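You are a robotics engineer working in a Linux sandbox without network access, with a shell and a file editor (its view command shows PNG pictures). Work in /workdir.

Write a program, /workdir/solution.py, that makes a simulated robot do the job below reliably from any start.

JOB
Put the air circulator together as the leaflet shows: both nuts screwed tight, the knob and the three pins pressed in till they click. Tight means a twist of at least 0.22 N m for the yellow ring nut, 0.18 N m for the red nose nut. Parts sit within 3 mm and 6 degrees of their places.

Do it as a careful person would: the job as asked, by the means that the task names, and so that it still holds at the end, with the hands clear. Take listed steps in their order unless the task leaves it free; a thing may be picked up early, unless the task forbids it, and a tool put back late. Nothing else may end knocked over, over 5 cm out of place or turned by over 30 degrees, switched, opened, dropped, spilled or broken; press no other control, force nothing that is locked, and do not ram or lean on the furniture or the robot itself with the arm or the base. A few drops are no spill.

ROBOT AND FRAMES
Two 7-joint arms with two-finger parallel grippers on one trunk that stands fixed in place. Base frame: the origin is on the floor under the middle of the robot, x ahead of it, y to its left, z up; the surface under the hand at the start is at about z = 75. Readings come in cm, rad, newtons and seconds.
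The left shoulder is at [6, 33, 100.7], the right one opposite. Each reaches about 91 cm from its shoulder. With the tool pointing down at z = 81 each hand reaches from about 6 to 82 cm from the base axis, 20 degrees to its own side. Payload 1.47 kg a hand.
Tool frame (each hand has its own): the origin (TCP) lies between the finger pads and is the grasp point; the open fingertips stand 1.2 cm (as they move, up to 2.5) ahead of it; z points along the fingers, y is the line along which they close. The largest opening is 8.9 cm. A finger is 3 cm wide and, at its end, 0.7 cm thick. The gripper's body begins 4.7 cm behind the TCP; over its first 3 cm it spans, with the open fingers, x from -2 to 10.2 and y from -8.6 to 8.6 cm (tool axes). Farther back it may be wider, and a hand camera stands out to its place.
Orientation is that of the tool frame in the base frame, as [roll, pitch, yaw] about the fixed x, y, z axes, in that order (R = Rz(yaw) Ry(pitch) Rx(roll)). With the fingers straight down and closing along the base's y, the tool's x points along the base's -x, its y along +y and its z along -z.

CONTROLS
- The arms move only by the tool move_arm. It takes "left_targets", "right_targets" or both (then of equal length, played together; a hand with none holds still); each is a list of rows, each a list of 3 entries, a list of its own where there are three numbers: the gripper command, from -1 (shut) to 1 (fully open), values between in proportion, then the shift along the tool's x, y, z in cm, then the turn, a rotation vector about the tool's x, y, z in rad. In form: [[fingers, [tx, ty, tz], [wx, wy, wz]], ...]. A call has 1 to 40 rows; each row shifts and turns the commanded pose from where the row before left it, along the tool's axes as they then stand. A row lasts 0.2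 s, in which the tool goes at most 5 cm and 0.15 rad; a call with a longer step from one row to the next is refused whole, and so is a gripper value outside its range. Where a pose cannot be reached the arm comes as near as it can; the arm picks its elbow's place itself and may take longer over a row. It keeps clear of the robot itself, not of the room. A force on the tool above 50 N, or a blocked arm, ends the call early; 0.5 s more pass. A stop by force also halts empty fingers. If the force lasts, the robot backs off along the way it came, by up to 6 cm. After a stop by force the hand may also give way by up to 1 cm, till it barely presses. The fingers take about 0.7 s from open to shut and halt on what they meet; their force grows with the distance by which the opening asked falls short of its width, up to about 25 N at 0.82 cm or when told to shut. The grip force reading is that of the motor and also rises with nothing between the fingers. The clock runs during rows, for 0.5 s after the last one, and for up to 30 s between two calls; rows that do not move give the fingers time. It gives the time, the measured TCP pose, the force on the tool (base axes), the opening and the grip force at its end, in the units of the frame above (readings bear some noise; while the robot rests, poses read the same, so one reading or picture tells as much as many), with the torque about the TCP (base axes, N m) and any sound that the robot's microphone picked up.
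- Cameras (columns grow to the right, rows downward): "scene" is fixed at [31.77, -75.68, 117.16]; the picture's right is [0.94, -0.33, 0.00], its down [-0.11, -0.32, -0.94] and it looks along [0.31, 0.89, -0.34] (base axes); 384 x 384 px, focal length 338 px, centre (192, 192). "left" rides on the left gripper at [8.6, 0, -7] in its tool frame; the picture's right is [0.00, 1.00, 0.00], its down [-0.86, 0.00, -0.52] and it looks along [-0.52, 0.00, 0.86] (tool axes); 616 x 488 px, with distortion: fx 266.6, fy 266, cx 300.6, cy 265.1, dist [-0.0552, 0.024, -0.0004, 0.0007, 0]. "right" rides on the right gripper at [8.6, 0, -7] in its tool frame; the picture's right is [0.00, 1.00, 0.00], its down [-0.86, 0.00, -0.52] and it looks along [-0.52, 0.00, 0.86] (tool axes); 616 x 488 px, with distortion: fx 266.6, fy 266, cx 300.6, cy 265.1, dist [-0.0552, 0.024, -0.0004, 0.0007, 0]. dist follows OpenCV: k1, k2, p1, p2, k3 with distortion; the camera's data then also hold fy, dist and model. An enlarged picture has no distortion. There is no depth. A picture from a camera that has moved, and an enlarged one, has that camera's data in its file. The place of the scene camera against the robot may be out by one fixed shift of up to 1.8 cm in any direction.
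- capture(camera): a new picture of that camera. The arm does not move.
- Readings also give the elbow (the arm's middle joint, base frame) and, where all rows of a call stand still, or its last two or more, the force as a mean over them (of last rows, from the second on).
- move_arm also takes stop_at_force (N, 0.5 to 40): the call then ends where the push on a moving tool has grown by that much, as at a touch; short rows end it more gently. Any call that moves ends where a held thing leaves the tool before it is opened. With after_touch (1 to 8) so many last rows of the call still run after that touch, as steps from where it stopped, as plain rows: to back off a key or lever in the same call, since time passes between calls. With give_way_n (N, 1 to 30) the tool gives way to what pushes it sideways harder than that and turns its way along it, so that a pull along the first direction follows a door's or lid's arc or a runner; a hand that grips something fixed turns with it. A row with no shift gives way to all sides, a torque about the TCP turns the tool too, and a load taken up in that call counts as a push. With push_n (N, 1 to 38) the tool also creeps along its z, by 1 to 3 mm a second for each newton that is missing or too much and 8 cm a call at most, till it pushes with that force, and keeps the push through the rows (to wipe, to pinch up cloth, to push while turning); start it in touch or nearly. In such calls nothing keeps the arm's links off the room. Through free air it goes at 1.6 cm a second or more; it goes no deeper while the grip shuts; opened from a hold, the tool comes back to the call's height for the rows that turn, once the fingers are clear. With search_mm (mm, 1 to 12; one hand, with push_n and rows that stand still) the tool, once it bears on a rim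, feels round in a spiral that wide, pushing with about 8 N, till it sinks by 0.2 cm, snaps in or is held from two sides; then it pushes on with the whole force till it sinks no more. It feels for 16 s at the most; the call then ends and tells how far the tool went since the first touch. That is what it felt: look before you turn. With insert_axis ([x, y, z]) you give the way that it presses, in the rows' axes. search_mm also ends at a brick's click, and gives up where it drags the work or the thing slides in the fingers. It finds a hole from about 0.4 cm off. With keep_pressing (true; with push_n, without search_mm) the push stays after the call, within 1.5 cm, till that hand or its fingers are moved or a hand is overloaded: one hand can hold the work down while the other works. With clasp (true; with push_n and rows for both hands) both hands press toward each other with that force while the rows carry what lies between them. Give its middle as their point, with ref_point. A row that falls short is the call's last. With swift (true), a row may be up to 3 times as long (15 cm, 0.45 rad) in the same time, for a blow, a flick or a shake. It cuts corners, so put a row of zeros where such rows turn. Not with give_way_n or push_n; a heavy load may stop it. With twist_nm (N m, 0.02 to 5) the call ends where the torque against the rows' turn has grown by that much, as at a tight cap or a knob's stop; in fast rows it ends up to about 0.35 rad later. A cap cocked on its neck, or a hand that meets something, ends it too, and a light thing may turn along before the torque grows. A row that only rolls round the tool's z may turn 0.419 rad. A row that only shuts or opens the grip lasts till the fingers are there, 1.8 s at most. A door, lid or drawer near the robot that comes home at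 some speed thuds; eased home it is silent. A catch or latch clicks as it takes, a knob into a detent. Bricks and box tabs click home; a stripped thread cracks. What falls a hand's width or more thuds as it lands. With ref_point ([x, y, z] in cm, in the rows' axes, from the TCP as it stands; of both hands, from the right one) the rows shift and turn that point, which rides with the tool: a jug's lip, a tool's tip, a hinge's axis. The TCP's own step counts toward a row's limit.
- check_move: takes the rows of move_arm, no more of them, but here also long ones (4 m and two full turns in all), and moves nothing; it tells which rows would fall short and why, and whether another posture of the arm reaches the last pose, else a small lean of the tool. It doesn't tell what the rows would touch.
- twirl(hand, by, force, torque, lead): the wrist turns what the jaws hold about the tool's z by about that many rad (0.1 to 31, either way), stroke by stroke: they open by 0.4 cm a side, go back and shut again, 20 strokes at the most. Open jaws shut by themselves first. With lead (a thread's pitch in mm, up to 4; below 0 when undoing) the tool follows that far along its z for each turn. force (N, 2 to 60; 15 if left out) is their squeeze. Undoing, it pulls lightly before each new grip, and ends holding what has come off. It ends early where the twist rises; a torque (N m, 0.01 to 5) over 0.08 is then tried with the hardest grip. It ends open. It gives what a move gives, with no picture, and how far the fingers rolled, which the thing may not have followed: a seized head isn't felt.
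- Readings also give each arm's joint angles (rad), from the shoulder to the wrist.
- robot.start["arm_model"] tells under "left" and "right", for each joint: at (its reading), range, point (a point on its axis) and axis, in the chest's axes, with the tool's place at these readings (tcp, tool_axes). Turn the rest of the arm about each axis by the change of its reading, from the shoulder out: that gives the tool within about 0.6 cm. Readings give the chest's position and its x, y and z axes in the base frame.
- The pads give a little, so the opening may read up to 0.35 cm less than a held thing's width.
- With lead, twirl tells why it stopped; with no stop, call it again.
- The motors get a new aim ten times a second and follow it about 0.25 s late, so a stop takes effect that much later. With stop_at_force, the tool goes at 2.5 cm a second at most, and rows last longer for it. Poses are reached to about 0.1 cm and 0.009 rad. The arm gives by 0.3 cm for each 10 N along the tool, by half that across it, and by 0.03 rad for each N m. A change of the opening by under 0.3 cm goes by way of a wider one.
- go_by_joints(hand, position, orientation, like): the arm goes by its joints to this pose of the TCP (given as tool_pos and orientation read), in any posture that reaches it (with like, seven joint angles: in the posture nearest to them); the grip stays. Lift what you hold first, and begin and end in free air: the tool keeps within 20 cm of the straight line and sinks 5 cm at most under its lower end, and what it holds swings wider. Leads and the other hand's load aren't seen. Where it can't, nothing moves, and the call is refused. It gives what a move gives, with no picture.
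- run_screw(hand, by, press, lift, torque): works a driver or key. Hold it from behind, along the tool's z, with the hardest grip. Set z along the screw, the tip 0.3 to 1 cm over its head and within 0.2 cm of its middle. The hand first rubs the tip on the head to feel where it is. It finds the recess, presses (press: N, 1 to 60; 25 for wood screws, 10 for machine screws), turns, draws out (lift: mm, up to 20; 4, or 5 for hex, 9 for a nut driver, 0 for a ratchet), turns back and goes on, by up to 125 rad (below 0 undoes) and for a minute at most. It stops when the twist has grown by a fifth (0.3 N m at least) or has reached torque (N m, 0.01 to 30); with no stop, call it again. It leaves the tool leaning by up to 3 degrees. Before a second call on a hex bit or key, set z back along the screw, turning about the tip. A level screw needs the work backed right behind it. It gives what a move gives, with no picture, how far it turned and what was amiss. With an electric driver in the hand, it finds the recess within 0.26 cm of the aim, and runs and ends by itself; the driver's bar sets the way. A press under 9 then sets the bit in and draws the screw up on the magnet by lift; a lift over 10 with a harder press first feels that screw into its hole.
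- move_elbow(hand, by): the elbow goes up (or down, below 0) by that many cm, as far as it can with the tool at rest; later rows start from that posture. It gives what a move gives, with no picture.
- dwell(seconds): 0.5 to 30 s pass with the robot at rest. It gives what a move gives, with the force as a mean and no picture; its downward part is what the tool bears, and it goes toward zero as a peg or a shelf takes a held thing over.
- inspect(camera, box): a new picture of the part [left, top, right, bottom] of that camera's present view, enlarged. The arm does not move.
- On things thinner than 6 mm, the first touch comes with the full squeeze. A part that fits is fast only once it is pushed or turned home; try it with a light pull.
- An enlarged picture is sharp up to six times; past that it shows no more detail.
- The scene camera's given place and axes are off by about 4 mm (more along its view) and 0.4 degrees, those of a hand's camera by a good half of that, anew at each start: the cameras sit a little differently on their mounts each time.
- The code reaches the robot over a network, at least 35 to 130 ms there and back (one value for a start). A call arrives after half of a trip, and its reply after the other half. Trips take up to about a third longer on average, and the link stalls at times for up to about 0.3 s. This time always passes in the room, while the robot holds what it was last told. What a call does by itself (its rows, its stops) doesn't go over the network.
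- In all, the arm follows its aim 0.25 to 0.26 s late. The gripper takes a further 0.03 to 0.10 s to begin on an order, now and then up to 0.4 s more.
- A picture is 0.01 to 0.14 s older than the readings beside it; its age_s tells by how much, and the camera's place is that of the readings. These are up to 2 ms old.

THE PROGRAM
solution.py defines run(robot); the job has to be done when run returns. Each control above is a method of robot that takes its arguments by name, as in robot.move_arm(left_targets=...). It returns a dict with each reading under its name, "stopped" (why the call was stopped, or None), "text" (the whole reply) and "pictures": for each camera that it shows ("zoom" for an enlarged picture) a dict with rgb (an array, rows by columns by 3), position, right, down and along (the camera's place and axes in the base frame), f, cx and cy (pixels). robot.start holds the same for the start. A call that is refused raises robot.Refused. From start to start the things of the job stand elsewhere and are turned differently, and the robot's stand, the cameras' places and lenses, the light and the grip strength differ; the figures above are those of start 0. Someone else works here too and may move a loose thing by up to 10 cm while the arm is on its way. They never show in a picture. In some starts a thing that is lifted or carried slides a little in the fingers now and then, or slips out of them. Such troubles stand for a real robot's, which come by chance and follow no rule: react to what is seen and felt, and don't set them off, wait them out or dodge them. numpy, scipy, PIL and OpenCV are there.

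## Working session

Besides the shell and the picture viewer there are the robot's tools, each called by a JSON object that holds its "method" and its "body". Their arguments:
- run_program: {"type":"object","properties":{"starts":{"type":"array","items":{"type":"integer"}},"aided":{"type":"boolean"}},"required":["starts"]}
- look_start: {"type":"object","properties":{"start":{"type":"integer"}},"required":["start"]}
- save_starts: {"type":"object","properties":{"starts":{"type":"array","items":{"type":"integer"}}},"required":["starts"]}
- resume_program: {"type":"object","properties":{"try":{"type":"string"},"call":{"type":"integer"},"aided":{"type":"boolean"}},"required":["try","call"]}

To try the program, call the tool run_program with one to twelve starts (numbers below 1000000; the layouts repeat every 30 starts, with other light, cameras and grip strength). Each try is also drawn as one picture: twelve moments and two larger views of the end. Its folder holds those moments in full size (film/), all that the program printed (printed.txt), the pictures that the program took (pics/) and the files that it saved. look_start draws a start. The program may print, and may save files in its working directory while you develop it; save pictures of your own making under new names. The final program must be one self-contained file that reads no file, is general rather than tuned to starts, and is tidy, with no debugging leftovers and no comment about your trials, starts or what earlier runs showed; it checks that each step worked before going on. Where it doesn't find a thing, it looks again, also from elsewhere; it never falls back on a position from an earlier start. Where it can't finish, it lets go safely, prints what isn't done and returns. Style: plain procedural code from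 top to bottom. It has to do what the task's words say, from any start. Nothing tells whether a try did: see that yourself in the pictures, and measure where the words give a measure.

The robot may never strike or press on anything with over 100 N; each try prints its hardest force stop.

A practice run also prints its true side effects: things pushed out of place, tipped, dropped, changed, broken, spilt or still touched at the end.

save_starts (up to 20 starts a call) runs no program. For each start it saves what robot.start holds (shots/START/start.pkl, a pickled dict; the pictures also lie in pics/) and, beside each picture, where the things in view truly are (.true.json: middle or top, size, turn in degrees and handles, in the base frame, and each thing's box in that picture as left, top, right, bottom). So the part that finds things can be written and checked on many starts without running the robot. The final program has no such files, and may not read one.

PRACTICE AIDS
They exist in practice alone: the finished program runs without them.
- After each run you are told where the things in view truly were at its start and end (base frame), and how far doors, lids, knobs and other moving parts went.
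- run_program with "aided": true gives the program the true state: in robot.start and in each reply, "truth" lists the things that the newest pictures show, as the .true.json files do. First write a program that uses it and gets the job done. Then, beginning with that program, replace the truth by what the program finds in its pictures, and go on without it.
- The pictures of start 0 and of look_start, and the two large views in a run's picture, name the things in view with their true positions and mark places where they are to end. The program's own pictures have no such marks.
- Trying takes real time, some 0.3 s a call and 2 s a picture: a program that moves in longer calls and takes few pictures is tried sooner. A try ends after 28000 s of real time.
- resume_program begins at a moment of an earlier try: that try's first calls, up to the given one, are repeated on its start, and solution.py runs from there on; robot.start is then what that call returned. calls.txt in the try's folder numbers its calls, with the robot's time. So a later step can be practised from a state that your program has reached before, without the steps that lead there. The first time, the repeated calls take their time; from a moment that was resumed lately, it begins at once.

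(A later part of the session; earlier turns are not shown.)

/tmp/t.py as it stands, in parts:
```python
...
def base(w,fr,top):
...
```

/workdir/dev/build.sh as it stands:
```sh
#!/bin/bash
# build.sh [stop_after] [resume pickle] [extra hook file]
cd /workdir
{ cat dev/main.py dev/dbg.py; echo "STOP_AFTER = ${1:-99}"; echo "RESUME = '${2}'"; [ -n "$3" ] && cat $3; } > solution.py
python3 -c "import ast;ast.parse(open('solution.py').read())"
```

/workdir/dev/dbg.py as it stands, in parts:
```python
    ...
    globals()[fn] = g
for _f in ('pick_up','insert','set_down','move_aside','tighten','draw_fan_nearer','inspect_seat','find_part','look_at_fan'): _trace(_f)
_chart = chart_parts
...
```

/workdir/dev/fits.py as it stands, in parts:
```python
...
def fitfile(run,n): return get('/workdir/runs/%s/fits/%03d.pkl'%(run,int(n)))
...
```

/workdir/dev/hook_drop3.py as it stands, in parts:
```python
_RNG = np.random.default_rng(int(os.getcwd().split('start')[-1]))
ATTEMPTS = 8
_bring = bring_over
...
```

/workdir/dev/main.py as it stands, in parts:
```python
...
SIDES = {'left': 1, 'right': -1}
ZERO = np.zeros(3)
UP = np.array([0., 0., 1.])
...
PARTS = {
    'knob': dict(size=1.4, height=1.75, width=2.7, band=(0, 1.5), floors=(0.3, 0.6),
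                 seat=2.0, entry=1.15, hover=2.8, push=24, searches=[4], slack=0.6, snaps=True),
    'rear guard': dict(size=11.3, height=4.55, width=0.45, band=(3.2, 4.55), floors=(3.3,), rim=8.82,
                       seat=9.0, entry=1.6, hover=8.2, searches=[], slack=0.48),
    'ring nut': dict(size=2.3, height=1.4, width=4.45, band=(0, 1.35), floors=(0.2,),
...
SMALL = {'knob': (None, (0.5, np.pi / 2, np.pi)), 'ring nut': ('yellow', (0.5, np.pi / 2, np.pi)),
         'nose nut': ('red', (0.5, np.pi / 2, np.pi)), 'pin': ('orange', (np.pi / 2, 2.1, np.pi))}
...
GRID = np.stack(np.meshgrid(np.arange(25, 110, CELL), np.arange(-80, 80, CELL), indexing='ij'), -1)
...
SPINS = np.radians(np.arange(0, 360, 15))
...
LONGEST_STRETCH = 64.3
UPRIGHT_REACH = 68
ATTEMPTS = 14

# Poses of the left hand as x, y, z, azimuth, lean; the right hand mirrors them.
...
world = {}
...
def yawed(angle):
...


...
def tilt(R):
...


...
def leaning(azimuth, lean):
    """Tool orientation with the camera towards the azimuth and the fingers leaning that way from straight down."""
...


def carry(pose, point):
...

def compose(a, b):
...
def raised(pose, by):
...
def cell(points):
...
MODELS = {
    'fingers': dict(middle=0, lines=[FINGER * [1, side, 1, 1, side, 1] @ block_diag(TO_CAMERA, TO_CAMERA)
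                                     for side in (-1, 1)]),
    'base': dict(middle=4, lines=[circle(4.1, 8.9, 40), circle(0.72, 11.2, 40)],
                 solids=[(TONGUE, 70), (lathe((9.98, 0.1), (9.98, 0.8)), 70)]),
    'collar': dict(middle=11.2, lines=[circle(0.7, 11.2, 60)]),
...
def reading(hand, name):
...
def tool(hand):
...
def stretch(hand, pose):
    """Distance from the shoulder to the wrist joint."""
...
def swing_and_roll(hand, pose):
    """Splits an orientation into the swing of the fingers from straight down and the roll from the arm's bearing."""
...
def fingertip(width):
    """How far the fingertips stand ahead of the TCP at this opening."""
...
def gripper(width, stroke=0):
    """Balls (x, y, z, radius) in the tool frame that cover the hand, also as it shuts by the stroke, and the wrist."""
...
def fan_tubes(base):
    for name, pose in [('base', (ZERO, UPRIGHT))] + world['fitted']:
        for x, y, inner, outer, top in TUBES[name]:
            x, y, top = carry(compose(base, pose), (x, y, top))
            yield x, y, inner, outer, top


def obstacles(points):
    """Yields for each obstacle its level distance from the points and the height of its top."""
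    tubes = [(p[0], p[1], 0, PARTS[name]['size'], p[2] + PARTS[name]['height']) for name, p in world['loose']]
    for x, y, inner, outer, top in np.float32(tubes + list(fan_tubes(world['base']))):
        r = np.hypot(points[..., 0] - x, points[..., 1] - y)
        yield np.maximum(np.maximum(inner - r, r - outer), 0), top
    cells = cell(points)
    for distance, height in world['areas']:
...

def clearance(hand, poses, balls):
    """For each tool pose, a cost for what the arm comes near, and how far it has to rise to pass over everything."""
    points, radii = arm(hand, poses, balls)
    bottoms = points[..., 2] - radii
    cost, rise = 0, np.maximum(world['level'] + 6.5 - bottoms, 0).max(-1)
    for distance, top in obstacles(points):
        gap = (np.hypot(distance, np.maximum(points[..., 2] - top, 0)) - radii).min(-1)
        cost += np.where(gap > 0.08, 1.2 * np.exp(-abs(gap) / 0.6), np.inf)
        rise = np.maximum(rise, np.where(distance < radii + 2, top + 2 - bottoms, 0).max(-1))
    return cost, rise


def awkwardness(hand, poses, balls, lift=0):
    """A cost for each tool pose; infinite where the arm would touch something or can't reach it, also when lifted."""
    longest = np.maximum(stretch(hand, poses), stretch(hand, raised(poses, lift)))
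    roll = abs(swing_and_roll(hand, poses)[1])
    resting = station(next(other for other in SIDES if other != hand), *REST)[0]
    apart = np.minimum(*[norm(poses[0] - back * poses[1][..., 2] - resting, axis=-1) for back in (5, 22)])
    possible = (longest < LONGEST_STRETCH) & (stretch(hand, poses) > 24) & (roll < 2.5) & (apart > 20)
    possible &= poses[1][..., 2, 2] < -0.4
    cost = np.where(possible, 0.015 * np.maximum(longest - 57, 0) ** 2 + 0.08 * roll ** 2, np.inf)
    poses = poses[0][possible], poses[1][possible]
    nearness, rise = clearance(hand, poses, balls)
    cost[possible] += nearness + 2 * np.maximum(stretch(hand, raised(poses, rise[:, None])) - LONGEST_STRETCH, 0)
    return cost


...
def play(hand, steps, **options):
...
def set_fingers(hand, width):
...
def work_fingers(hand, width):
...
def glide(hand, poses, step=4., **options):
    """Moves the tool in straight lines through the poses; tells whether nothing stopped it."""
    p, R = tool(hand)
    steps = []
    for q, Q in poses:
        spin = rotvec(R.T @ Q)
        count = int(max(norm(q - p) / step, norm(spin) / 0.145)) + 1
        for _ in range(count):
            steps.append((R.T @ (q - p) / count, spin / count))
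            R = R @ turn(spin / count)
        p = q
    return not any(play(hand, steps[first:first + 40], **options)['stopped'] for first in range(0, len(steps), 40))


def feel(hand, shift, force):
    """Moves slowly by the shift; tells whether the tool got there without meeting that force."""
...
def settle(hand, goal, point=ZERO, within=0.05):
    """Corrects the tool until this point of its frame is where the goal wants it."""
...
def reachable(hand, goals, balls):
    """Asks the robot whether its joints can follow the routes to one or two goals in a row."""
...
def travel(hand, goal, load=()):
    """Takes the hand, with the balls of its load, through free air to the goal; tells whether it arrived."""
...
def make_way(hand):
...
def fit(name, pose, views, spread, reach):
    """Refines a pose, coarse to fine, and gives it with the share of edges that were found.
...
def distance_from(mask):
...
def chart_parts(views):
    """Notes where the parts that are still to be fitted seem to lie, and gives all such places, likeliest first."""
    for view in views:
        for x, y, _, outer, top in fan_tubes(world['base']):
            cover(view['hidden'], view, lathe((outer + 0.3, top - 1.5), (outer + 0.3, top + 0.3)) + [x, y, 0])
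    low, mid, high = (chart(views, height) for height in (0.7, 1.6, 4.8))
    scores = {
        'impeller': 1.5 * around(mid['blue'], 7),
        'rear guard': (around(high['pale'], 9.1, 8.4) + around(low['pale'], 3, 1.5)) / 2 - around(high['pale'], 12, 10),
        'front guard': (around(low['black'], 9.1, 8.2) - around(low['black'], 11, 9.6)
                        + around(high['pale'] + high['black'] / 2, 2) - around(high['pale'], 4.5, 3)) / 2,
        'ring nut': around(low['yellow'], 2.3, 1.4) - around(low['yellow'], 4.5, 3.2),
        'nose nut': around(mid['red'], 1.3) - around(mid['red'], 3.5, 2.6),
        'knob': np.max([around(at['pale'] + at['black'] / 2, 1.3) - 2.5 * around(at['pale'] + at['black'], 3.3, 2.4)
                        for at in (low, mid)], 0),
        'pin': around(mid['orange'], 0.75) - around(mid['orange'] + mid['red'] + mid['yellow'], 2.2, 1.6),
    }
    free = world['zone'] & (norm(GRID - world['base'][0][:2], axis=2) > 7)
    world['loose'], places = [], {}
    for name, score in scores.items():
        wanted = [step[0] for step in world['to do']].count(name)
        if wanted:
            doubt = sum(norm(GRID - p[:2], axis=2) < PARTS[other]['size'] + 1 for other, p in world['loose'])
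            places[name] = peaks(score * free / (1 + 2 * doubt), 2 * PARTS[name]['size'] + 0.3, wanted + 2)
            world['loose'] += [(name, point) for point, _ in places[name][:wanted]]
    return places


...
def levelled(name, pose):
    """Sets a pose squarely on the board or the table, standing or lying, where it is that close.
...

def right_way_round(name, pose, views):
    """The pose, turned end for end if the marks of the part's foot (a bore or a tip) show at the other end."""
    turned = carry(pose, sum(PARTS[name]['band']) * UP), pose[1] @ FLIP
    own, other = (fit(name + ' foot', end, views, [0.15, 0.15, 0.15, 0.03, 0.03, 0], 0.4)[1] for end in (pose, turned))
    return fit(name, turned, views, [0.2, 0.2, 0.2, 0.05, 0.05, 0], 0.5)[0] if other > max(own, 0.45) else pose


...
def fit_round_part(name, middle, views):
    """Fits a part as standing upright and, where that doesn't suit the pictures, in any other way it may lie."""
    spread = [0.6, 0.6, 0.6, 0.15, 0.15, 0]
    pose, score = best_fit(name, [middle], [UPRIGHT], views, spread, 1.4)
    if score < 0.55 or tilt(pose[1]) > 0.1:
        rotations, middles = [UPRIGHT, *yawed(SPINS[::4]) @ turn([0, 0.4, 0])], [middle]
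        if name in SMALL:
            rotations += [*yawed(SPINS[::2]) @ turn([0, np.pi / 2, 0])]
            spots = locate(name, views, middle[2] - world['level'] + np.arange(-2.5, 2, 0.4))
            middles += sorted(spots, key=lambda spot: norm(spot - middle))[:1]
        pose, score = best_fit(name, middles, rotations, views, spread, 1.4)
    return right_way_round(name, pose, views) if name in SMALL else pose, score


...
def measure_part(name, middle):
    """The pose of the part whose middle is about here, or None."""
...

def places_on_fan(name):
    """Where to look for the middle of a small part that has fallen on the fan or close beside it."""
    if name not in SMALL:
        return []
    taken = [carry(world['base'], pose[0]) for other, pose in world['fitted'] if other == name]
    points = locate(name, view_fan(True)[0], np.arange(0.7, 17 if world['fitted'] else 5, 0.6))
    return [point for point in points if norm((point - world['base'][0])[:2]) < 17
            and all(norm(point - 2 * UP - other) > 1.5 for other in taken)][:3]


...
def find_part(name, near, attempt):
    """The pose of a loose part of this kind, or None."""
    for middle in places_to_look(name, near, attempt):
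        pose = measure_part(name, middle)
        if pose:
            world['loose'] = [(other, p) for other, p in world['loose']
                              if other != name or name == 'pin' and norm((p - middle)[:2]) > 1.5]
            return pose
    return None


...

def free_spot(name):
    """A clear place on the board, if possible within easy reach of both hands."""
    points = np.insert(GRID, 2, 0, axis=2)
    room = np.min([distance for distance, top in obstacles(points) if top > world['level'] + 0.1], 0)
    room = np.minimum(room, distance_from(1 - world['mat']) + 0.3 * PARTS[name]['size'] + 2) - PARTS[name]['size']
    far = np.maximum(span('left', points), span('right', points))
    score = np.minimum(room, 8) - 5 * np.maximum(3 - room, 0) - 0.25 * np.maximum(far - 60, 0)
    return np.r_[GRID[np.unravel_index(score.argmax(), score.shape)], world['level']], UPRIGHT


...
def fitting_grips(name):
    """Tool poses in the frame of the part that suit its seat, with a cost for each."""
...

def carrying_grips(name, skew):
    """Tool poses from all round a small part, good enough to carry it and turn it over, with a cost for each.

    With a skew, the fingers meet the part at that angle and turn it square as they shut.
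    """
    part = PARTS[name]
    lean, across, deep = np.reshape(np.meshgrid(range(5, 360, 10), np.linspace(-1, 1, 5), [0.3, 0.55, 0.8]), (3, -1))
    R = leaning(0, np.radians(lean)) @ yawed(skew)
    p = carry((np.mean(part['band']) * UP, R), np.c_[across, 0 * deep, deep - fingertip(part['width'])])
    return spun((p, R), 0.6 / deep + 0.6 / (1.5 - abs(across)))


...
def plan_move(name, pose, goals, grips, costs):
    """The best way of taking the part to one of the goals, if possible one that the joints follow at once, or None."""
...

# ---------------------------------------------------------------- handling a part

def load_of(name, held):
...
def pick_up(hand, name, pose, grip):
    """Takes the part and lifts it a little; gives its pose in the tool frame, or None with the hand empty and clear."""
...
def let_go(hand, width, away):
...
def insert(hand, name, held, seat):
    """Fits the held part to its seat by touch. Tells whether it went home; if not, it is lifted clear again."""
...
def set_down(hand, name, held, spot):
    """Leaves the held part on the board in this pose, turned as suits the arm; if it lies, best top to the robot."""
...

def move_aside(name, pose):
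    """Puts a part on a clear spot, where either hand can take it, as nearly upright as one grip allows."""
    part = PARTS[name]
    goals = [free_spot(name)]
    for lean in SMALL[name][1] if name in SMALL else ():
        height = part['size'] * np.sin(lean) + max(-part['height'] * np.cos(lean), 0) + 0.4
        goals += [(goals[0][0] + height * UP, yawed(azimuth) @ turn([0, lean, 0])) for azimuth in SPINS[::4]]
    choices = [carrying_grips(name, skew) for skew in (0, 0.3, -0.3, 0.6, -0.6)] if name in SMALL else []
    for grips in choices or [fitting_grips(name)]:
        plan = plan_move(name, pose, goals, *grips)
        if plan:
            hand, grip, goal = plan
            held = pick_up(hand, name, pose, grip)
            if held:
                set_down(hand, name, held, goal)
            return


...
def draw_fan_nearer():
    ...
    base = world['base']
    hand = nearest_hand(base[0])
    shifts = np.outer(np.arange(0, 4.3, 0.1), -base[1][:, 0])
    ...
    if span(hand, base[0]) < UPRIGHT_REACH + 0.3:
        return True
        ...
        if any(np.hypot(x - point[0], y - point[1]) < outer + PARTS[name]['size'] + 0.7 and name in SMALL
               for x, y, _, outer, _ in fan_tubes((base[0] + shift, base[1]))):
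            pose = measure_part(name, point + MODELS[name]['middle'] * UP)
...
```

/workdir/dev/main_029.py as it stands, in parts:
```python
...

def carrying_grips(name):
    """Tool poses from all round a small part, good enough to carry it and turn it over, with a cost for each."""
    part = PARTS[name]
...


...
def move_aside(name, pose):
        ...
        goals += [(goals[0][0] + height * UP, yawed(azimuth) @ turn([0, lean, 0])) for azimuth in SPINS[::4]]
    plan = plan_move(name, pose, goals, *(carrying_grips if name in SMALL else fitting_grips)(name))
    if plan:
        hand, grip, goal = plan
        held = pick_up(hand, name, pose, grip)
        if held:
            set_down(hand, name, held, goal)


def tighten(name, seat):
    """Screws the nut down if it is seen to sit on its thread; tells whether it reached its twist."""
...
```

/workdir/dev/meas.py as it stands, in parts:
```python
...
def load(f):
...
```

```bash
cd /workdir; cp dev/main.py dev/main_035.py; python3 - <<'EOF'
s=open('dev/main.py').read()
def rep(a,b,n=1):
    global s
    assert s.count(a)==n,(a,s.count(a))
    s=s.replace(a,b)

rep('''            x, y, top = carry(compose(base, pose), (x, y, top))
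            yield x, y, inner, outer, top


def obstacles(points):
    """Yields for each obstacle its level distance from the points and the height of its top."""
    tubes = [(p[0], p[1], 0, PARTS[name]['size'], p[2] + PARTS[name]['height']) for name, p in world['loose']]
    for x, y, inner, outer, top in np.float32(tubes + list(fan_tubes(world['base']))):
        r = np.hypot(points[..., 0] - x, points[..., 1] - y)
        yield np.maximum(np.maximum(inner - r, r - outer), 0), top
''','''            x, y, bottom = carry(compose(base, pose), (x, y, 0))
            yield x, y, inner, outer, bottom, bottom + top


def obstacles(points, ducking=False):
    """Yields for each obstacle its level distance from the points and the height of its top.

    The room under the fitted parts counts as free only for a hand that is ducking.
    """
    tubes = [(p[0], p[1], 0, PARTS[name]['size'], 0, p[2] + PARTS[name]['height']) for name, p in world['loose']]
    for x, y, inner, outer, bottom, top in np.float32(tubes + list(fan_tubes(world['base']))):
        r = np.hypot(points[..., 0] - x, points[..., 1] - y)
        distance = np.maximum(np.maximum(inner - r, r - outer), 0)
        yield np.hypot(distance, np.maximum(bottom - points[..., 2], 0)) if ducking else distance, top
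''')
rep('def clearance(hand, poses, balls):','def clearance(hand, poses, balls, ducking=False):')
rep('''    for distance, top in obstacles(points):
        gap =''','''    for distance, top in obstacles(points, ducking):
        gap =''')
rep('def awkwardness(hand, poses, balls, lift=0):','def awkwardness(hand, poses, balls, lift=0, ducking=False):')
rep('nearness, rise = clearance(hand, poses, balls)','nearness, rise = clearance(hand, poses, balls, ducking)')
rep("for x, y, _, outer, top in fan_tubes(world['base']):","for x, y, _, outer, _, top in fan_tubes(world['base']):")
rep("for x, y, _, outer, _ in fan_tubes((base[0] + shift, base[1]))):","for x, y, _, outer, _, _ in fan_tubes((base[0] + shift, base[1]))):")
rep('''    return not any(play(hand, steps[first:first + 40], **options)['stopped'] for first in range(0, len(steps), 40))
''','''    for first in range(0, len(steps), 40):
        reply = play(hand, steps[first:first + 40], **options)
        if reply['stopped'] or 'out of reach' in reply['text']:
            return not reply['stopped']
    return True
''')
rep('''def carrying_grips(name, skew):
    """Tool poses from all round a small part, good enough to carry it and turn it over, with a cost for each.

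    With a skew, the fingers meet the part at that angle and turn it square as they shut.
    """''','''def carrying_grips(name):
    """Tool poses from all round a small part, good enough to carry it and turn it over, with a cost for each."""''')
rep("R = leaning(0, np.radians(lean)) @ yawed(skew)","R = leaning(0, np.radians(lean))")
rep('''    choices = [carrying_grips(name, skew) for skew in (0, 0.3, -0.3, 0.6, -0.6)] if name in SMALL else []
    for grips in choices or [fitting_grips(name)]:
        plan = plan_move(name, pose, goals, *grips)
        if plan:
            hand, grip, goal = plan
            held = pick_up(hand, name, pose, grip)
            if held:
                set_down(hand, name, held, goal)
            return
''','''    plan = plan_move(name, pose, goals, *(carrying_grips if name in SMALL else fitting_grips)(name))
    if plan:
        hand, grip, goal = plan
        held = pick_up(hand, name, pose, grip)
        if held:
            set_down(hand, name, held, goal)
    elif name in SMALL:
        draw_clear(name, pose)
''')
rep('''def move_aside(name, pose):''','''def draw_clear(name, pose):
    """Pinches a small part in a tight place, in whatever way it lies, and leaves it a little way further out."""
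    part = PARTS[name]
    world['tried'].append((pose[0], ZERO))
    for hand, (p, R), back in plan_pinches(name, pose)[:12]:
        make_way(hand)
        set_fingers(hand, np.hypot(part['height'], part['width']) + 1)
        outside, over = (p + back + DUCK * UP, R), (p + DUCK * UP, R)
        if reachable(hand, [outside], gripper(4.45 * (world['fingers'][hand] + 1))):
            break
    else:
        return
    if travel(hand, outside):
        if settle(hand, outside, within=0.15) and settle(hand, over, within=0.15) and settle(hand, (p, R), within=0.15):
            work_fingers(hand, 0)
        glide(hand, [over, outside], step=0.4, stop_at_force=12)
        if world['fingers'][hand] == -1 and reading(hand, 'grip_width') > 0.3:
            feel(hand, -(DUCK + 1) * UP, 2)
            world['put down'] = [carry(pose, MODELS[name]['middle'] * UP) + tool(hand)[0] - p]
        let_go(hand, np.hypot(part['height'], part['width']) + 1, 3 * UP)


def move_aside(name, pose):''')
rep('''# ---------------------------------------------------------------- handling a part
''','''def plan_pinches(name, pose):
    """The ways (hand, tool pose, way back) of reaching a small part low from the side, the best first."""
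    part = PARTS[name]
    middle = carry(pose, part['height'] / 2 * UP)
    leans = np.radians([1, 15, 30, 45, 53, 60, -1, -20, -28, -35])
    azimuth, lean, across, deep = np.meshgrid(SPINS, leans, np.linspace(-1, 1, 5), [0.35, 0.55], indexing='ij')
    azimuth, lean, across, deep = (values.reshape(-1, 10) for values in (azimuth, lean, across, deep))
    R = leaning(azimuth, lean)
    p = carry((middle, R), np.stack([across, 0 * deep, deep - fingertip(part['width'])], -1))
    back = -8 * np.sign(lean)[..., None] * yawed(azimuth)[..., 0]
    diagonal = np.sin(2 * np.arcsin(0.999 * R[..., 1] @ pose[1][:, 2])) ** 2
    hemmed_in = np.maximum(5 - room_at(middle + back), 0)
    costs = 0.6 / deep + 0.6 / (1.5 - abs(across)) + 2 * diagonal + hemmed_in + world['chance'].random((len(p), 1))
    width = np.hypot(part['height'], part['width']) + 1
    balls = gripper(width, width - part['width'])
    plans = []
    for hand in SIDES:
        total = costs + awkwardness(hand, (p, R), balls, ducking=True)
        for share in (0, 0.25, 0.5, 0.75, 1):
            total += awkwardness(hand, (p + share * back + DUCK * UP, R), balls, ducking=share < 1) / 5
        plans += [(total[k], (hand, (p[k], R[k]), back[k])) for k in enumerate(total.argmin(1)) if np.isfinite(total[k])]
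    return [plan for _, plan in sorted(plans, key=lambda entry: entry[0])]


# ---------------------------------------------------------------- handling a part
''')
rep('''def free_spot(name):
    """A clear place on the board, if possible within easy reach of both hands."""
    points = np.insert(GRID, 2, 0, axis=2)
    room = np.min([distance for distance, top in obstacles(points) if top > world['level'] + 0.1], 0)
    room = np.minimum(room, distance_from(1 - world['mat']) + 0.3 * PARTS[name]['size'] + 2) - PARTS[name]['size']
''','''def room_at(points, overhang=0):
    """How far each point is from whatever stands on the board, and from the edge of the board, widened by so much."""
    edge = distance_from(1 - world['mat'])[cell(points)] + overhang
    return np.min([edge] + [distance for distance, top in obstacles(points) if top > world['level'] + 0.1], 0)


def free_spot(name):
    """A clear place on the board, if possible within easy reach of both hands."""
    points = np.insert(GRID, 2, 0, axis=2)
    room = room_at(points, 0.3 * PARTS[name]['size'] + 2) - PARTS[name]['size']
''')
rep("UPRIGHT_REACH = 68\n","UPRIGHT_REACH = 68\nDUCK = 1.2\n")
open('dev/main.py','w').write(s)
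EOF
cat > /tmp/t10.py <<'EOF'
import sys; sys.path.insert(0,'/workdir/dev')
from fits import *
from main import *
import re
for s in sys.argv[1:]:
    run='035_start'+s
    w=pickle.load(open(sorted(glob.glob('/workdir/runs/%s/world_*'%run),key=lambda s:int(s.split('_')[-1][:-4]))[-1],'rb')); world.update(w); world['tried']=[]
    L=open('/workdir/runs/%s/log.txt'%run).read().split('\n'); seen=[]
    for i,l in enumerate(L):
        if '> move_aside pin' in l and 'NONE' in L[i+1]:
            n=[re.search(r'fit#(\d+)',x).group(1) for x in L[:i] if 'fit_round_part pin' in x or 'right_way_round pin' in x][-1]
            pose=levelled('pin',fitfile(run,n)['result'][0])
            if any(norm(pose[0]-q)<1 for q in seen): continue
            seen.append(pose[0]); world['loose']=[]
            mid=carry(pose,1.3*UP); d=mid-world['base'][0]
            t=time.time(); pl=plan_pinches('pin',pose)
            print(s,pose[0].round(1),'r %.1f az %.0f'%(norm(d[:2]),np.degrees(np.arctan2(d[1],d[0]))),'axis %.0f tilt %.0f'%(np.degrees(np.arctan2(pose[1][1,2],pose[1][0,2])),np.degrees(tilt(pose[1]))),len(pl),'%.1fs'%(time.time()-t))
            for h,(p,R),back in pl[:3]:
                print('     ',h,'lean %.0f'%np.degrees(np.arctan2(R[2,0],-R[2,2])),'back %.0f'%np.degrees(np.arctan2(back[1],back[0])),'y.axis %.2f'%abs(R[:,1]@pose[1][:,2]),'local',(R.T@(mid-p)).round(2),'roll %.1f str %.0f'%(swing_and_roll(h,(p,R))[1],stretch(h,(p,R))),'room %.1f'%room_at(mid+back))
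EOF
python3 /tmp/t10.py 76 79 91 92 93 99 74 78 90 96
```

```text
76 [57.8  3.  76.7] r 13.5 az 122 axis -0 tilt 90 44 0.9s
      left lean 60 back -180 y.axis 0.01 local [-1.    0.    1.97] roll 0.5 str 39 room 6.8
      right lean 60 back -180 y.axis 0.01 local [-1.    0.    1.97] roll -0.6 str 43 room 6.8
      left lean 53 back 165 y.axis 0.25 local [-1.    0.    2.17] roll 0.3 str 38 room 7.2
79 [64.3 11.6 76.7] r 11.5 az 85 axis 151 tilt 90 10 0.7s
      left lean -35 back 75 y.axis 0.97 local [ 1.   -0.    2.17] roll 1.7 str 54 room 9.4
      left lean -35 back 60 y.axis 1.00 local [1.   0.   2.17] roll 1.4 str 58 room 9.1
      left lean -35 back 90 y.axis 0.87 local [1.   0.   2.17] roll 1.9 str 50 room 9.5
91 [58.1 14.9 76.7] r 11.6 az 138 axis -67 tilt 90 19 0.8s
      left lean 60 back 120 y.axis 0.13 local [-1.   -0.    1.97] roll -0.7 str 36 room 8.4
      left lean 60 back 135 y.axis 0.38 local [-1.    0.    1.97] roll -0.4 str 34 room 8.0
      left lean 60 back 105 y.axis 0.13 local [-1.   -0.    2.17] roll -1.0 str 40 room 7.5
92 [60.4 18.1 76.7] r 11.8 az 150 axis -124 tilt 90 10 0.8s
      left lean 60 back 135 y.axis 0.98 local [-1.    0.    1.97] roll -0.5 str 34 room 4.0
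      left lean 53 back 120 y.axis 0.90 local [-1.    0.    2.17] roll -0.8 str 37 room 5.5
      left lean 60 back 120 y.axis 0.90 local [-1.   -0.    2.17] roll -0.8 str 37 room 5.5
93 [55.9 -6.4 76.7] r 12.0 az -148 axis 94 tilt 90 29 0.9s
      right lean 60 back -135 y.axis 0.76 local [-1.    0.    1.97] roll 0.3 str 34 room 5.0
      right lean 60 back -105 y.axis 0.33 local [-1.    0.    2.17] roll 0.8 str 39 room 7.7
      right lean 53 back -135 y.axis 0.76 local [-1.   -0.    2.17] roll 0.3 str 34 room 5.0
93 [58.4 -8.2 76.7] r 12.0 az -135 axis 136 tilt 90 28 0.9s
      right lean 60 back -135 y.axis 1.00 local [-1.    0.    1.97] roll 0.3 str 35 room 6.8
      left lean 60 back -135 y.axis 1.00 local [-1.    0.    1.97] roll 1.5 str 60 room 6.8
      right lean 60 back -120 y.axis 0.97 local [-1.    0.    1.97] roll 0.6 str 36 room 8.5
99 [48.3  9.  76.7] r 13.7 az -155 axis 47 tilt 90 16 1.1s
      right lean 60 back -120 y.axis 0.23 local [-1.    0.    1.97] roll 0.3 str 38 room 5.5
      right lean 60 back -105 y.axis 0.47 local [-1.   -0.    1.97] roll 0.5 str 39 room 7.2
      left lean 60 back -120 y.axis 0.23 local [-1.    0.    1.97] roll 1.6 str 47 room 5.5
99 [58.1  5.6 76.7] r 11.3 az -115 axis -173 tilt 90 10 1.0s
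      right lean 60 back -105 y.axis 0.93 local [-1.   -0.    1.97] roll 0.7 str 43 room 8.2
      right lean 60 back -120 y.axis 0.80 local [-1.    0.    1.97] roll 0.4 str 41 room 8.0
      right lean 60 back -90 y.axis 0.99 local [-1.   -0.    2.17] roll 0.9 str 47 room 8.2
74 [ 86.1 -11.6  75.8] r 30.5 az -51 axis -129 tilt 90 0 0.2s
78 [ 56.2 -22.6  76.7] r 26.6 az -111 axis -88 tilt 90 76 0.8s
      right lean 1 back 90 y.axis 0.04 local [ 0.5  -0.    1.97] roll -1.8 str 44 room 8.1
      right lean -1 back 105 y.axis 0.22 local [-0.5  -0.    1.97] roll 1.6 str 43 room 9.2
      right lean -1 back 30 y.axis 0.88 local [-0.5  -0.    1.97] roll 0.3 str 44 room 9.5
90 [ 62.7 -30.2  76.7] r 41.1 az -94 axis 8 tilt 90 161 0.6s
      right lean 1 back 105 y.axis 0.99 local [0.   0.   1.97] roll -1.4 str 50 room 5.9
      right lean -1 back 105 y.axis 0.99 local [-0.   -0.    1.97] roll 1.8 str 50 room 5.9
      right lean -1 back 90 y.axis 0.99 local [0.   0.   1.97] roll 1.5 str 51 room 7.9
90 [62.  19.9 88.9] r 10.3 az 120 axis 91 tilt 0 0 0.7s
90 [63.1 18.8 87.5] r 9.2 az 119 axis 147 tilt 21 0 0.7s
96 [ 82.7 -16.4  76.7] r 23.6 az -48 axis -178 tilt 90 31 0.3s
      right lean 30 back -180 y.axis 0.04 local [-1.    0.    2.17] roll -0.2 str 58 room 9.2
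      right lean 60 back -165 y.axis 0.22 local [-1.   -0.    1.97] roll 0.0 str 53 room 9.0
      right lean 45 back -180 y.axis 0.04 local [-1.    0.    2.17] roll -0.2 str 55 room 9.2
96 [60.4 -7.6 88.8] r 10.1 az -120 axis -48 tilt 3 0 0.9s
```

```bash
cd /workdir; python3 - <<'EOF'
import glob,re
for f in sorted(glob.glob('runs/03[0-5]_*/log.txt')):
    L=open(f).read().split('\n'); last=None
    for i,l in enumerate(L):
        if 'fit_round_part' in l: last=l
        if 'right_way_round' in l:
            g=lambda x: re.sub(r'moved \[[^\]]*\] ','',x.split('fit#')[1])[:140]
            print(f.split('/')[1], g(last)); print('           ', g(l))
EOF
```

```text
030_start63 24 fit_round_part ring nut score 0.50 [67.    5.06 85.73] tilt 8.0 yaw 0.2 | err [-0.09  0.03  0.63] yaw 231 tilt 171
            26 right_way_round ring nut score 0.62 [66.9   4.91 86.99] tilt 171.7 yaw 0.5 | err [-0.05  0.    1.89] yaw 231 tilt 171
030_start63 28 fit_round_part ring nut score 0.54 [66.91  5.14 85.86] tilt 13.2 yaw -0.6 | err [-0.09 -0.02  0.76] yaw 231 tilt 171
            30 right_way_round ring nut score 0.65 [66.94  4.86 87.02] tilt 167.6 yaw -0.7 | err [-0.07  0.01  1.92] yaw 231 tilt 171
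030_start63 32 fit_round_part ring nut score 0.42 [66.79  5.14 86.21] tilt 23.2 yaw -59.9 | err [-0.02 -0.07  1.11] yaw 231 tilt 171
            34 right_way_round ring nut score 0.49 [67.    4.84 87.17] tilt 160.5 yaw -59.5 | err [-0.17  0.01  2.07] yaw 231 tilt 171
030_start63 41 fit_round_part ring nut score 0.57 [67.03  5.15 85.73] tilt 9.3 yaw -119.8 | err [-0.04  0.06  0.63] yaw 231 tilt 171
            43 right_way_round ring nut score 0.71 [66.93  5.   87.  ] tilt 170.8 yaw -119.8 | err [-0.03  0.1   1.9 ] yaw 231 tilt 171
030_start63 45 fit_round_part ring nut score 0.61 [66.96  5.02 85.85] tilt 9.1 yaw -0.3 | err [-0.07 -0.09  0.75] yaw 231 tilt 171
            47 right_way_round ring nut score 0.78 [66.91  4.83 87.1 ] tilt 171.3 yaw -0.2 | err [-0.06 -0.07  2.  ] yaw 231 tilt 171
030_start63 49 fit_round_part ring nut score 0.53 [66.98  5.12 85.76] tilt 7.2 yaw -0.1 | err [-0.07  0.05  0.66] yaw 231 tilt 171
            51 right_way_round ring nut score 0.72 [67.05  4.93 87.  ] tilt 171.0 yaw -0.0 | err [0.1  0.03 1.9 ] yaw 231 tilt 171
030_start66 35 fit_round_part nose nut score 0.50 [60.   -1.18 86.93] tilt 52.3 yaw -178.0 | err [-0.25  0.01  1.33] yaw 28 tilt 135
            37 right_way_round nose nut score 0.59 [58.83 -1.24 88.12] tilt 131.7 yaw -178.1 | err [ 0.04 -0.04  2.52] yaw 28 tilt 135
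030_start66 39 fit_round_part nose nut score 0.40 [59.84 -1.11 87.31] tilt 43.1 yaw -179.0 | err [-0.3   0.13  1.71] yaw 28 tilt 135
            41 right_way_round nose nut score 0.68 [58.87 -1.05 88.33] tilt 133.2 yaw -178.7 | err [0.06 0.12 2.73] yaw 28 tilt 135
030_start66 47 fit_round_part nose nut score 0.50 [60.02 -1.19 86.88] tilt 52.5 yaw -176.7 | err [-0.24  0.    1.28] yaw 28 tilt 135
            49 right_way_round nose nut score 0.59 [58.85 -1.21 88.11] tilt 131.4 yaw -176.9 | err [ 0.06 -0.02  2.51] yaw 28 tilt 135
030_start66 51 fit_round_part nose nut score 0.41 [59.86 -1.15 87.31] tilt 43.5 yaw -178.7 | err [-0.29  0.09  1.71] yaw 28 tilt 135
            53 right_way_round nose nut score 0.68 [58.87 -1.08 88.32] tilt 133.1 yaw -178.4 | err [0.07 0.1  2.72] yaw 28 tilt 135
030_start66 61 fit_round_part nose nut score 0.47 [59.91 -1.18 87.23] tilt 38.4 yaw 179.9 | err [-0.18  0.03  1.63] yaw 28 tilt 135
            63 right_way_round nose nut score 0.65 [58.9  -1.14 88.38] tilt 133.4 yaw -179.6 | err [0.09 0.01 2.78] yaw 28 tilt 135
030_start71 54 fit_round_part pin score 0.63 [91.35  1.76 73.79] tilt 3.9 yaw -0.0 | err [ 0.1  -0.07 -1.21] yaw 254 tilt 180
            56 right_way_round pin score 0.79 [91.41  1.87 77.44] tilt 177.7 yaw 0.0 | err [ 0.08 -0.07  2.44] yaw 254 tilt 180
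030_start71 58 fit_round_part pin score 0.64 [91.3   1.7  73.96] tilt 2.6 yaw 0.0 | err [ 0.03 -0.15 -1.04] yaw 254 tilt 180
            60 right_way_round pin score 0.80 [91.35  1.78 77.55] tilt 178.1 yaw 0.0 | err [ 0.02 -0.15  2.55] yaw 254 tilt 180
031_start49 62 fit_round_part pin score 0.58 [ 56.88 -13.48  74.8 ] tilt 3.8 yaw -59.4 | err [-0.04 -0.07 -1.1 ] yaw 25 tilt 180
            64 right_way_round pin score 0.69 [ 57.04 -13.47  78.35] tilt 177.8 yaw -59.4 | err [-0.01 -0.08  2.45] yaw 25 tilt 180
031_start49 67 fit_round_part pin score 0.79 [ 46.7  -11.4   75.12] tilt 0.1 yaw 0.0 | err [ 0.1  -0.2  -0.78] yaw 179 tilt 180
            69 right_way_round pin score 0.83 [ 46.69 -11.35  78.63] tilt 179.2 yaw 0.0 | err [ 0.09 -0.17  2.73] yaw 179 tilt 180
031_start49 72 fit_round_part pin score 0.79 [ 46.8  -11.4   75.09] tilt 0.3 yaw -0.0 | err [ 0.11 -0.2  -0.81] yaw 169 tilt 180
            74 right_way_round pin score 0.84 [ 46.8  -11.37  78.62] tilt 179.4 yaw 0.0 | err [ 0.1  -0.18  2.72] yaw 169 tilt 180
031_start49 77 fit_round_part pin score 0.79 [ 46.83 -11.44  75.1 ] tilt 0.5 yaw -0.0 | err [ 0.14 -0.13 -0.8 ] yaw 223 tilt 180
            79 right_way_round pin score 0.85 [ 46.83 -11.4   78.63] tilt 179.3 yaw -0.0 | err [ 0.13 -0.11  2.73] yaw 223 tilt 180
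031_start49 82 fit_round_part pin score 0.78 [ 46.74 -11.27  75.15] tilt 0.3 yaw 0.0 | err [ 0.04  0.03 -0.75] yaw -28 tilt 180
            84 right_way_round pin score 0.84 [ 46.72 -11.25  78.66] tilt 179.3 yaw 0.0 | err [0.04 0.04 2.76] yaw -28 tilt 180
031_start49 87 fit_round_part pin score 0.79 [ 46.7  -11.17  75.17] tilt 0.2 yaw 0.0 | err [ 0.    0.04 -0.73] yaw -10 tilt 180
            89 right_way_round pin score 0.83 [ 46.68 -11.15  78.67] tilt 179.4 yaw 0.0 | err [-0.    0.04  2.77] yaw -10 tilt 180
031_start49 92 fit_round_part pin score 0.78 [ 46.84 -11.38  75.2 ] tilt 0.2 yaw 0.0 | err [ 0.05  0.02 -0.7 ] yaw 127 tilt 180
            94 right_way_round pin score 0.84 [ 46.82 -11.36  78.7 ] tilt 179.3 yaw 0.0 | err [0.04 0.03 2.8 ] yaw 127 tilt 180
031_start49 97 fit_round_part pin score 0.79 [ 46.59 -11.23  75.16] tilt 0.2 yaw 0.0 | err [-0.    0.07 -0.74] yaw 201 tilt 180
            99 right_way_round pin score 0.83 [ 46.57 -11.22  78.65] tilt 178.9 yaw 0.0 | err [-0.01  0.07  2.75] yaw 201 tilt 180
031_start49 102 fit_round_part pin score 0.78 [ 46.73 -11.34  75.17] tilt 0.3 yaw -0.0 | err [ 0.03  0.07 -0.73] yaw 227 tilt 180
            104 right_way_round pin score 0.82 [ 46.72 -11.35  78.67] tilt 179.3 yaw -0.0 | err [0.03 0.07 2.77] yaw 227 tilt 180
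031_start49 107 fit_round_part pin score 0.78 [ 46.61 -11.34  75.17] tilt 0.2 yaw -0.0 | err [ 0.21 -0.24 -0.73] yaw 214 tilt 180
            109 right_way_round pin score 0.85 [ 46.57 -11.31  78.68] tilt 179.5 yaw -0.0 | err [ 0.19 -0.21  2.78] yaw 214 tilt 180
031_start49 112 fit_round_part pin score 0.79 [ 46.6  -11.24  75.15] tilt 0.2 yaw 0.0 | err [ 0.01  0.06 -0.75] yaw -55 tilt 180
            114 right_way_round pin score 0.84 [ 46.58 -11.22  78.66] tilt 179.2 yaw 0.0 | err [-0.    0.07  2.76] yaw -55 tilt 180
031_start49 117 fit_round_part pin score 0.79 [ 46.5  -11.08  75.21] tilt 0.3 yaw 0.0 | err [ 0.    0.03 -0.69] yaw 192 tilt 180
            119 right_way_round pin score 0.83 [ 46.47 -11.06  78.7 ] tilt 179.0 yaw 0.0 | err [-0.01  0.03  2.8 ] yaw 192 tilt 180
031_start49 122 fit_round_part pin score 0.78 [ 46.66 -11.29  75.19] tilt 0.4 yaw -0.0 | err [-0.04  0.02 -0.71] yaw -47 tilt 180
            124 right_way_round pin score 0.83 [ 46.65 -11.25  78.72] tilt 179.3 yaw -0.0 | err [-0.04  0.03  2.82] yaw -47 tilt 180
035_start77 66 fit_round_part pin score 0.79 [ 58.65 -21.05  75.07] tilt 0.2 yaw 0.0 | err [-0.04  0.14 -0.83] yaw 33 tilt 180
            68 right_way_round pin score 0.86 [ 58.68 -21.12  78.56] tilt 179.1 yaw 0.0 | err [-0.03  0.09  2.66] yaw 33 tilt 180
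035_start90 78 fit_round_part pin score 0.77 [53.07  1.48 75.17] tilt 0.1 yaw -0.0 | err [ 0.08  0.18 -0.73] yaw -41 tilt 180
            80 right_way_round pin score 0.83 [53.07  1.42 78.66] tilt 179.3 yaw -0.0 | err [0.06 0.14 2.76] yaw -41 tilt 180
035_start92 64 fit_round_part pin score 0.78 [ 71.22 -16.42  75.11] tilt 0.1 yaw 0.0 | err [ 0.11 -0.22 -0.79] yaw 193 tilt 180
            66 right_way_round pin score 0.85 [ 71.18 -16.39  78.62] tilt 179.3 yaw 0.0 | err [ 0.1  -0.19  2.72] yaw 193 tilt 180
035_start93 60 fit_round_part pin score 0.71 [55.63 -2.69 76.99] tilt 93.7 yaw 88.6 | err [0.03 0.01 1.29] yaw 94 tilt 90
            62 right_way_round pin score 0.42 [55.87 -6.4  76.69] tilt 88.0 yaw 83.9 | err [ 0.08 -1.1   0.99] yaw 94 tilt 90
035_start93 64 fit_round_part pin score 0.72 [55.64 -2.65 76.98] tilt 87.0 yaw -89.5 | err [0.01 0.05 1.28] yaw 94 tilt 90
            66 right_way_round pin score 0.35 [55.72 -6.19 77.23] tilt 95.4 yaw -88.4 | err [-0.04 -0.89  1.53] yaw 94 tilt 90
035_start93 76 fit_round_part pin score 0.61 [55.64 -2.68 76.81] tilt 92.7 yaw 88.5 | err [0.05 0.03 1.11] yaw 94 tilt 90
            78 right_way_round pin score 0.42 [55.89 -6.38 76.64] tilt 88.2 yaw 85.3 | err [ 0.09 -1.08  0.94] yaw 94 tilt 90
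035_start93 84 fit_round_part pin score 0.64 [55.64 -2.7  76.71] tilt 92.2 yaw 87.8 | err [0.04 0.01 1.01] yaw 94 tilt 90
            86 right_way_round pin score 0.43 [55.91 -6.33 76.58] tilt 87.7 yaw 88.0 | err [-1.68  2.36  0.88] yaw -44 tilt 90
035_start93 88 fit_round_part pin score 0.71 [55.62 -2.66 76.95] tilt 93.7 yaw 88.9 | err [0.03 0.04 1.25] yaw 94 tilt 90
            90 right_way_round pin score 0.43 [55.87 -6.37 76.66] tilt 88.0 yaw 83.9 | err [-1.72  2.33  0.96] yaw -44 tilt 90
```

```bash
cd /workdir; python3 - <<'EOF'
s=open('dev/main.py').read()
def rep(a,b,n=1):
    global s
    assert s.count(a)==n,(a,s.count(a))
    s=s.replace(a,b)
rep('''def right_way_round(name, pose, views):
    """The pose, turned end for end if the marks of the part's foot (a bore or a tip) show at the other end."""''','''def right_way_round(name, pose, score, views):
    """A fit, turned end for end if the marks of the part's foot (a bore or a tip) show at the other end."""''')
rep('''    return fit(name, turned, views, [0.2, 0.2, 0.2, 0.05, 0.05, 0], 0.5)[0] if other > max(own, 0.45) else pose
''','''    if other > max(own, 0.45):
        turned, other = fit(name, turned, views, [0.2, 0.2, 0.2, 0.05, 0.05, 0], 0.5)
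        if other > score - 0.08:
            return turned, max(score, other)
    return pose, score
''')
rep("    return right_way_round(name, pose, views) if name in SMALL else pose, score\n","    return right_way_round(name, pose, score, views) if name in SMALL else (pose, score)\n")
rep('''def places_on_fan(name):''','''def is_fitted(name, middle):
    """Tells whether a part that has its middle here is one of those that already sit."""
    return any(norm(carry(compose(world['base'], pose), MODELS[name]['middle'] * UP) - middle) < 2.2
               for other, pose in world['fitted'] if other == name)


def places_on_fan(name):''')
rep('''    taken = [carry(world['base'], pose[0]) for other, pose in world['fitted'] if other == name]
''','')
rep('''    return [point for point in points if norm((point - world['base'][0])[:2]) < 17
            and all(norm(point - 2 * UP - other) > 1.5 for other in taken)][:3]
''','''    return [point for point in points if norm((point - world['base'][0])[:2]) < 17 and not is_fitted(name, point)][:3]
''')
rep('''        pose = measure_part(name, middle)
        if pose:
            world['loose'] = [(other, p)''','''        pose = measure_part(name, middle)
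        if pose and not is_fitted(name, carry(pose, MODELS[name]['middle'] * UP)):
            world['loose'] = [(other, p)''')
open('dev/main.py','w').write(s)
EOF
python3 - <<'EOF'
import glob,re,collections
c=collections.Counter(); n=0
for f in sorted(glob.glob('/workdir/runs/02[2-9]_*/log.txt')+glob.glob('/workdir/runs/03[0-5]_*/log.txt')):
    L=open(f).read().split('\n'); part=None; ev=[]
    for i,l in enumerate(L):
        m=re.search(r'===== (knob|rear guard|ring nut|impeller|nose nut|front guard|pin) \d',l)
        if m: part=m.group(1); c['steps '+part]+=1
        if 'left the tool' in l:
            ev.append((part,re.search(r'\[[^\]]*\]',l).group(0))); c[part]+=1
    if ev: print(f.split('/')[3],ev)
print(c)
EOF
```

```text
022_start14 [('knob', '[54.41 10.8  84.02]')]
026_start10 [('ring nut', '[47.61 38.23 85.11]'), ('pin', '[50.43  1.13 98.52]')]
026_start15 [('ring nut', '[56.09 25.92 94.  ]')]
026_start9 [('nose nut', '[ 51.92 -14.71  89.89]'), ('pin', '[54.65  2.82 98.23]'), ('pin', '[52.57  0.33 88.93]')]
027_start10 [('impeller', '[49.57 15.72 96.07]'), ('pin', '[ 57.99 -15.15  99.37]')]
027_start14 [('pin', '[60.32  1.46 97.65]'), ('pin', '[59.81  0.92 98.06]')]
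027_start31 [('impeller', '[59.73 17.84 97.22]'), ('front guard', '[ 67.71  -9.65 101.04]')]
027_start33 [('impeller', '[57.07 16.96 97.01]'), ('front guard', '[ 75.36 -28.57  97.75]'), ('pin', '[ 60.38 -10.8   98.23]')]
029_start14 [('front guard', '[ 70.19 -14.57  98.82]')]
029_start35 [('rear guard', '[66.24 33.86 97.24]'), ('pin', '[76.97  6.77 99.69]')]
029_start37 [('impeller', '[59.63 18.06 97.48]')]
029_start38 [('impeller', '[62.22 26.46 97.52]')]
029_start43 [('front guard', '[ 72.92 -27.45  96.48]'), ('pin', '[ 61.63  -3.88 101.15]')]
031_start48 [('pin', '[71.81 -4.57 99.23]')]
031_start49 [('pin', '[ 49.47 -20.75  94.23]'), ('pin', '[56.67 -9.03 98.31]')]
035_start77 [('pin', '[ 62.98 -14.15  93.05]'), ('pin', '[50.64 -7.48 82.11]')]
035_start78 [('pin', '[ 58.5  -22.56  89.5 ]')]
035_start90 [('ring nut', '[56.61 31.37 93.23]'), ('impeller', '[55.13 27.37 96.03]'), ('pin', '[ 53.88 -11.81  84.97]')]
035_start93 [('impeller', '[58.37 14.82 97.84]'), ('pin', '[58.88  0.54 99.55]')]
Counter({'steps pin': 155, 'steps knob': 72, 'steps rear guard': 71, 'steps ring nut': 66, 'steps impeller': 64, 'steps nose nut': 60, 'steps front guard': 56, 'pin': 17, 'impeller': 7, 'front guard': 4, 'ring nut': 3, 'knob': 1, 'nose nut': 1, 'rear guard': 1})
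```

```bash
cd /workdir; python3 - <<'EOF'
s=open('dev/main.py').read()
def rep(a,b,n=1):
    global s
    assert s.count(a)==n,(a,s.count(a))
    s=s.replace(a,b)
a=s.index('def draw_clear(name, pose):'); b=s.index('def move_aside(name, pose):')
s=s[:a]+'''def draw_clear(name, pose):
    """Pinches a small part that is in a tight place, in whatever way it lies, and leaves it a little further out."""
    width = pinch_opening(name)
    middle = carry(pose, MODELS[name]['middle'] * UP)
    world['tried'].append((pose[0], ZERO))
    for hand, pinch, back in plan_pinches(name, pose)[:12]:
        over = raised(pinch, PINCH_LIFT)
        outside = over[0] + back, over[1]
        make_way(hand)
        if reachable(hand, [outside], gripper(width)):
            break
    else:
        return
    set_fingers(hand, width)
    if not travel(hand, outside):
        return
    if settle(hand, outside, within=0.15) and settle(hand, over, within=0.15):
        settle(hand, pinch, within=0.15)
    if norm(tool(hand)[0] - pinch[0]) < 0.4:
        work_fingers(hand, 0)
        feel(hand, PINCH_LIFT * UP, 9)
    feel(hand, outside[0] - tool(hand)[0], 12)
    if world['fingers'][hand] == -1 and reading(hand, 'grip_width') > 0.3:
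        feel(hand, (world['level'] - middle[2] - PINCH_LIFT - 1) * UP, 2)
        world['put down'] = [middle + tool(hand)[0] - pinch[0]]
    let_go(hand, width, PINCH_LIFT * UP)


'''+s[b:]
a=s.index('def plan_pinches(name, pose):'); b=s.index('# ---------------------------------------------------------------- handling a part')
s=s[:a]+'''def pinch_opening(name):
    return np.hypot(PARTS[name]['height'], PARTS[name]['width']) + 1


def plan_pinches(name, pose):
    """The ways (hand, tool pose, way back out) of reaching a small part low from the side, the best first."""
    part = PARTS[name]
    middle = carry(pose, part['height'] / 2 * UP)
    leans = np.radians([1, 15, 30, 45, 53, 60, -1, -20, -28, -35])
    azimuth, lean, across, deep = np.reshape(
        np.meshgrid(SPINS, leans, np.linspace(-1, 1, 5), [0.35, 0.55], indexing='ij'), (4, -1, 10))
    R = leaning(azimuth, lean)
    p = carry((middle, R), np.stack([across, 0 * deep, deep - fingertip(part['width'])], -1))
    back = -8 * np.sign(lean)[..., None] * yawed(azimuth)[..., 0]
    along = (R[..., 1] @ pose[1][:, 2]) ** 2
    costs = 0.6 / deep + 0.6 / (1.5 - abs(across)) + 8 * along * (1 - along) + world['chance'].random((len(p), 1))
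    costs += np.where(world['zone'][cell(middle + back)], np.maximum(5 - room_at(middle + back), 0), np.inf)
    balls = gripper(pinch_opening(name), pinch_opening(name) - part['width'])
    plans = []
    for hand in SIDES:
        total = costs + awkwardness(hand, (p, R), balls, ducking=True)
        for share in np.linspace(0, 1, 5):
            total += awkwardness(hand, (p + share * back + PINCH_LIFT * UP, R), balls, ducking=share < 1) / 5
        plans += [(total[k], (hand, (p[k], R[k]), back[k]))
                  for k in enumerate(total.argmin(1)) if np.isfinite(total[k])]
    return [plan for _, plan in sorted(plans, key=lambda entry: entry[0])]


'''+s[b:]
rep("DUCK = 1.2\n","PINCH_LIFT = 1.2\n")
rep('''    part = PARTS[name]
    plan = (name == 'pin' or tilt''','''    part = PARTS[name]
    failures = sum(norm(place - pose[0]) < 2 for place, _ in world['tried'])
    if name in SMALL and tilt(pose[1]) > 0.6 and failures % 3 == 2:
        draw_clear(name, pose)
        return None
    plan = (name == 'pin' or tilt''')
open('dev/main.py','w').write(s)
EOF
python3 /tmp/t10.py 76 79 92 | head -20; awk 'length>120' dev/main.py
```

```text
76 [57.8  3.  76.7] r 13.5 az 122 axis -0 tilt 90 44 1.0s
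      left lean 60 back -180 y.axis 0.01 local [-1.    0.    1.97] roll 0.5 str 39 room 6.8
      right lean 60 back -180 y.axis 0.01 local [-1.    0.    1.97] roll -0.6 str 43 room 6.8
      left lean 53 back 165 y.axis 0.25 local [-1.    0.    2.17] roll 0.3 str 38 room 7.2
79 [64.3 11.6 76.7] r 11.5 az 85 axis 151 tilt 90 10 0.8s
      left lean -35 back 75 y.axis 0.97 local [ 1.   -0.    2.17] roll 1.7 str 54 room 9.4
      left lean -35 back 60 y.axis 1.00 local [1.   0.   2.17] roll 1.4 str 58 room 9.1
      left lean -35 back 90 y.axis 0.87 local [1.   0.   2.17] roll 1.9 str 50 room 9.5
92 [60.4 18.1 76.7] r 11.8 az 150 axis -124 tilt 90 10 0.8s
      left lean 60 back 135 y.axis 0.98 local [-1.    0.    1.97] roll -0.5 str 34 room 4.0
      left lean 53 back 120 y.axis 0.90 local [-1.    0.    2.17] roll -0.8 str 37 room 5.5
      left lean 60 back 120 y.axis 0.90 local [-1.   -0.    2.17] roll -0.8 str 37 room 5.5
```

```bash
cd /workdir; python3 - <<'EOF'
s=open('dev/main.py').read()
a="    let_go(hand, width, PINCH_LIFT * UP)\n"
assert s.count(a)==1
s=s.replace(a,"    let_go(hand, width, outside[0] + UP - tool(hand)[0])\n")
open('dev/main.py','w').write(s)
d=open('dev/dbg.py').read()
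d=d.replace("for _f in ('pick_up',","for _f in ('draw_clear','pick_up',")
open('dev/dbg.py','w').write(d)
h=open('dev/hook_drop3.py').read().replace('ATTEMPTS = 8','ATTEMPTS = 10')
open('dev/hook_drop3.py','w').write(h)
EOF
python3 -m pyflakes dev/main.py 2>&1 | head; dev/build.sh 99 '' dev/hook_drop3.py
```

```text
python3.13: No module named pyflakes
```

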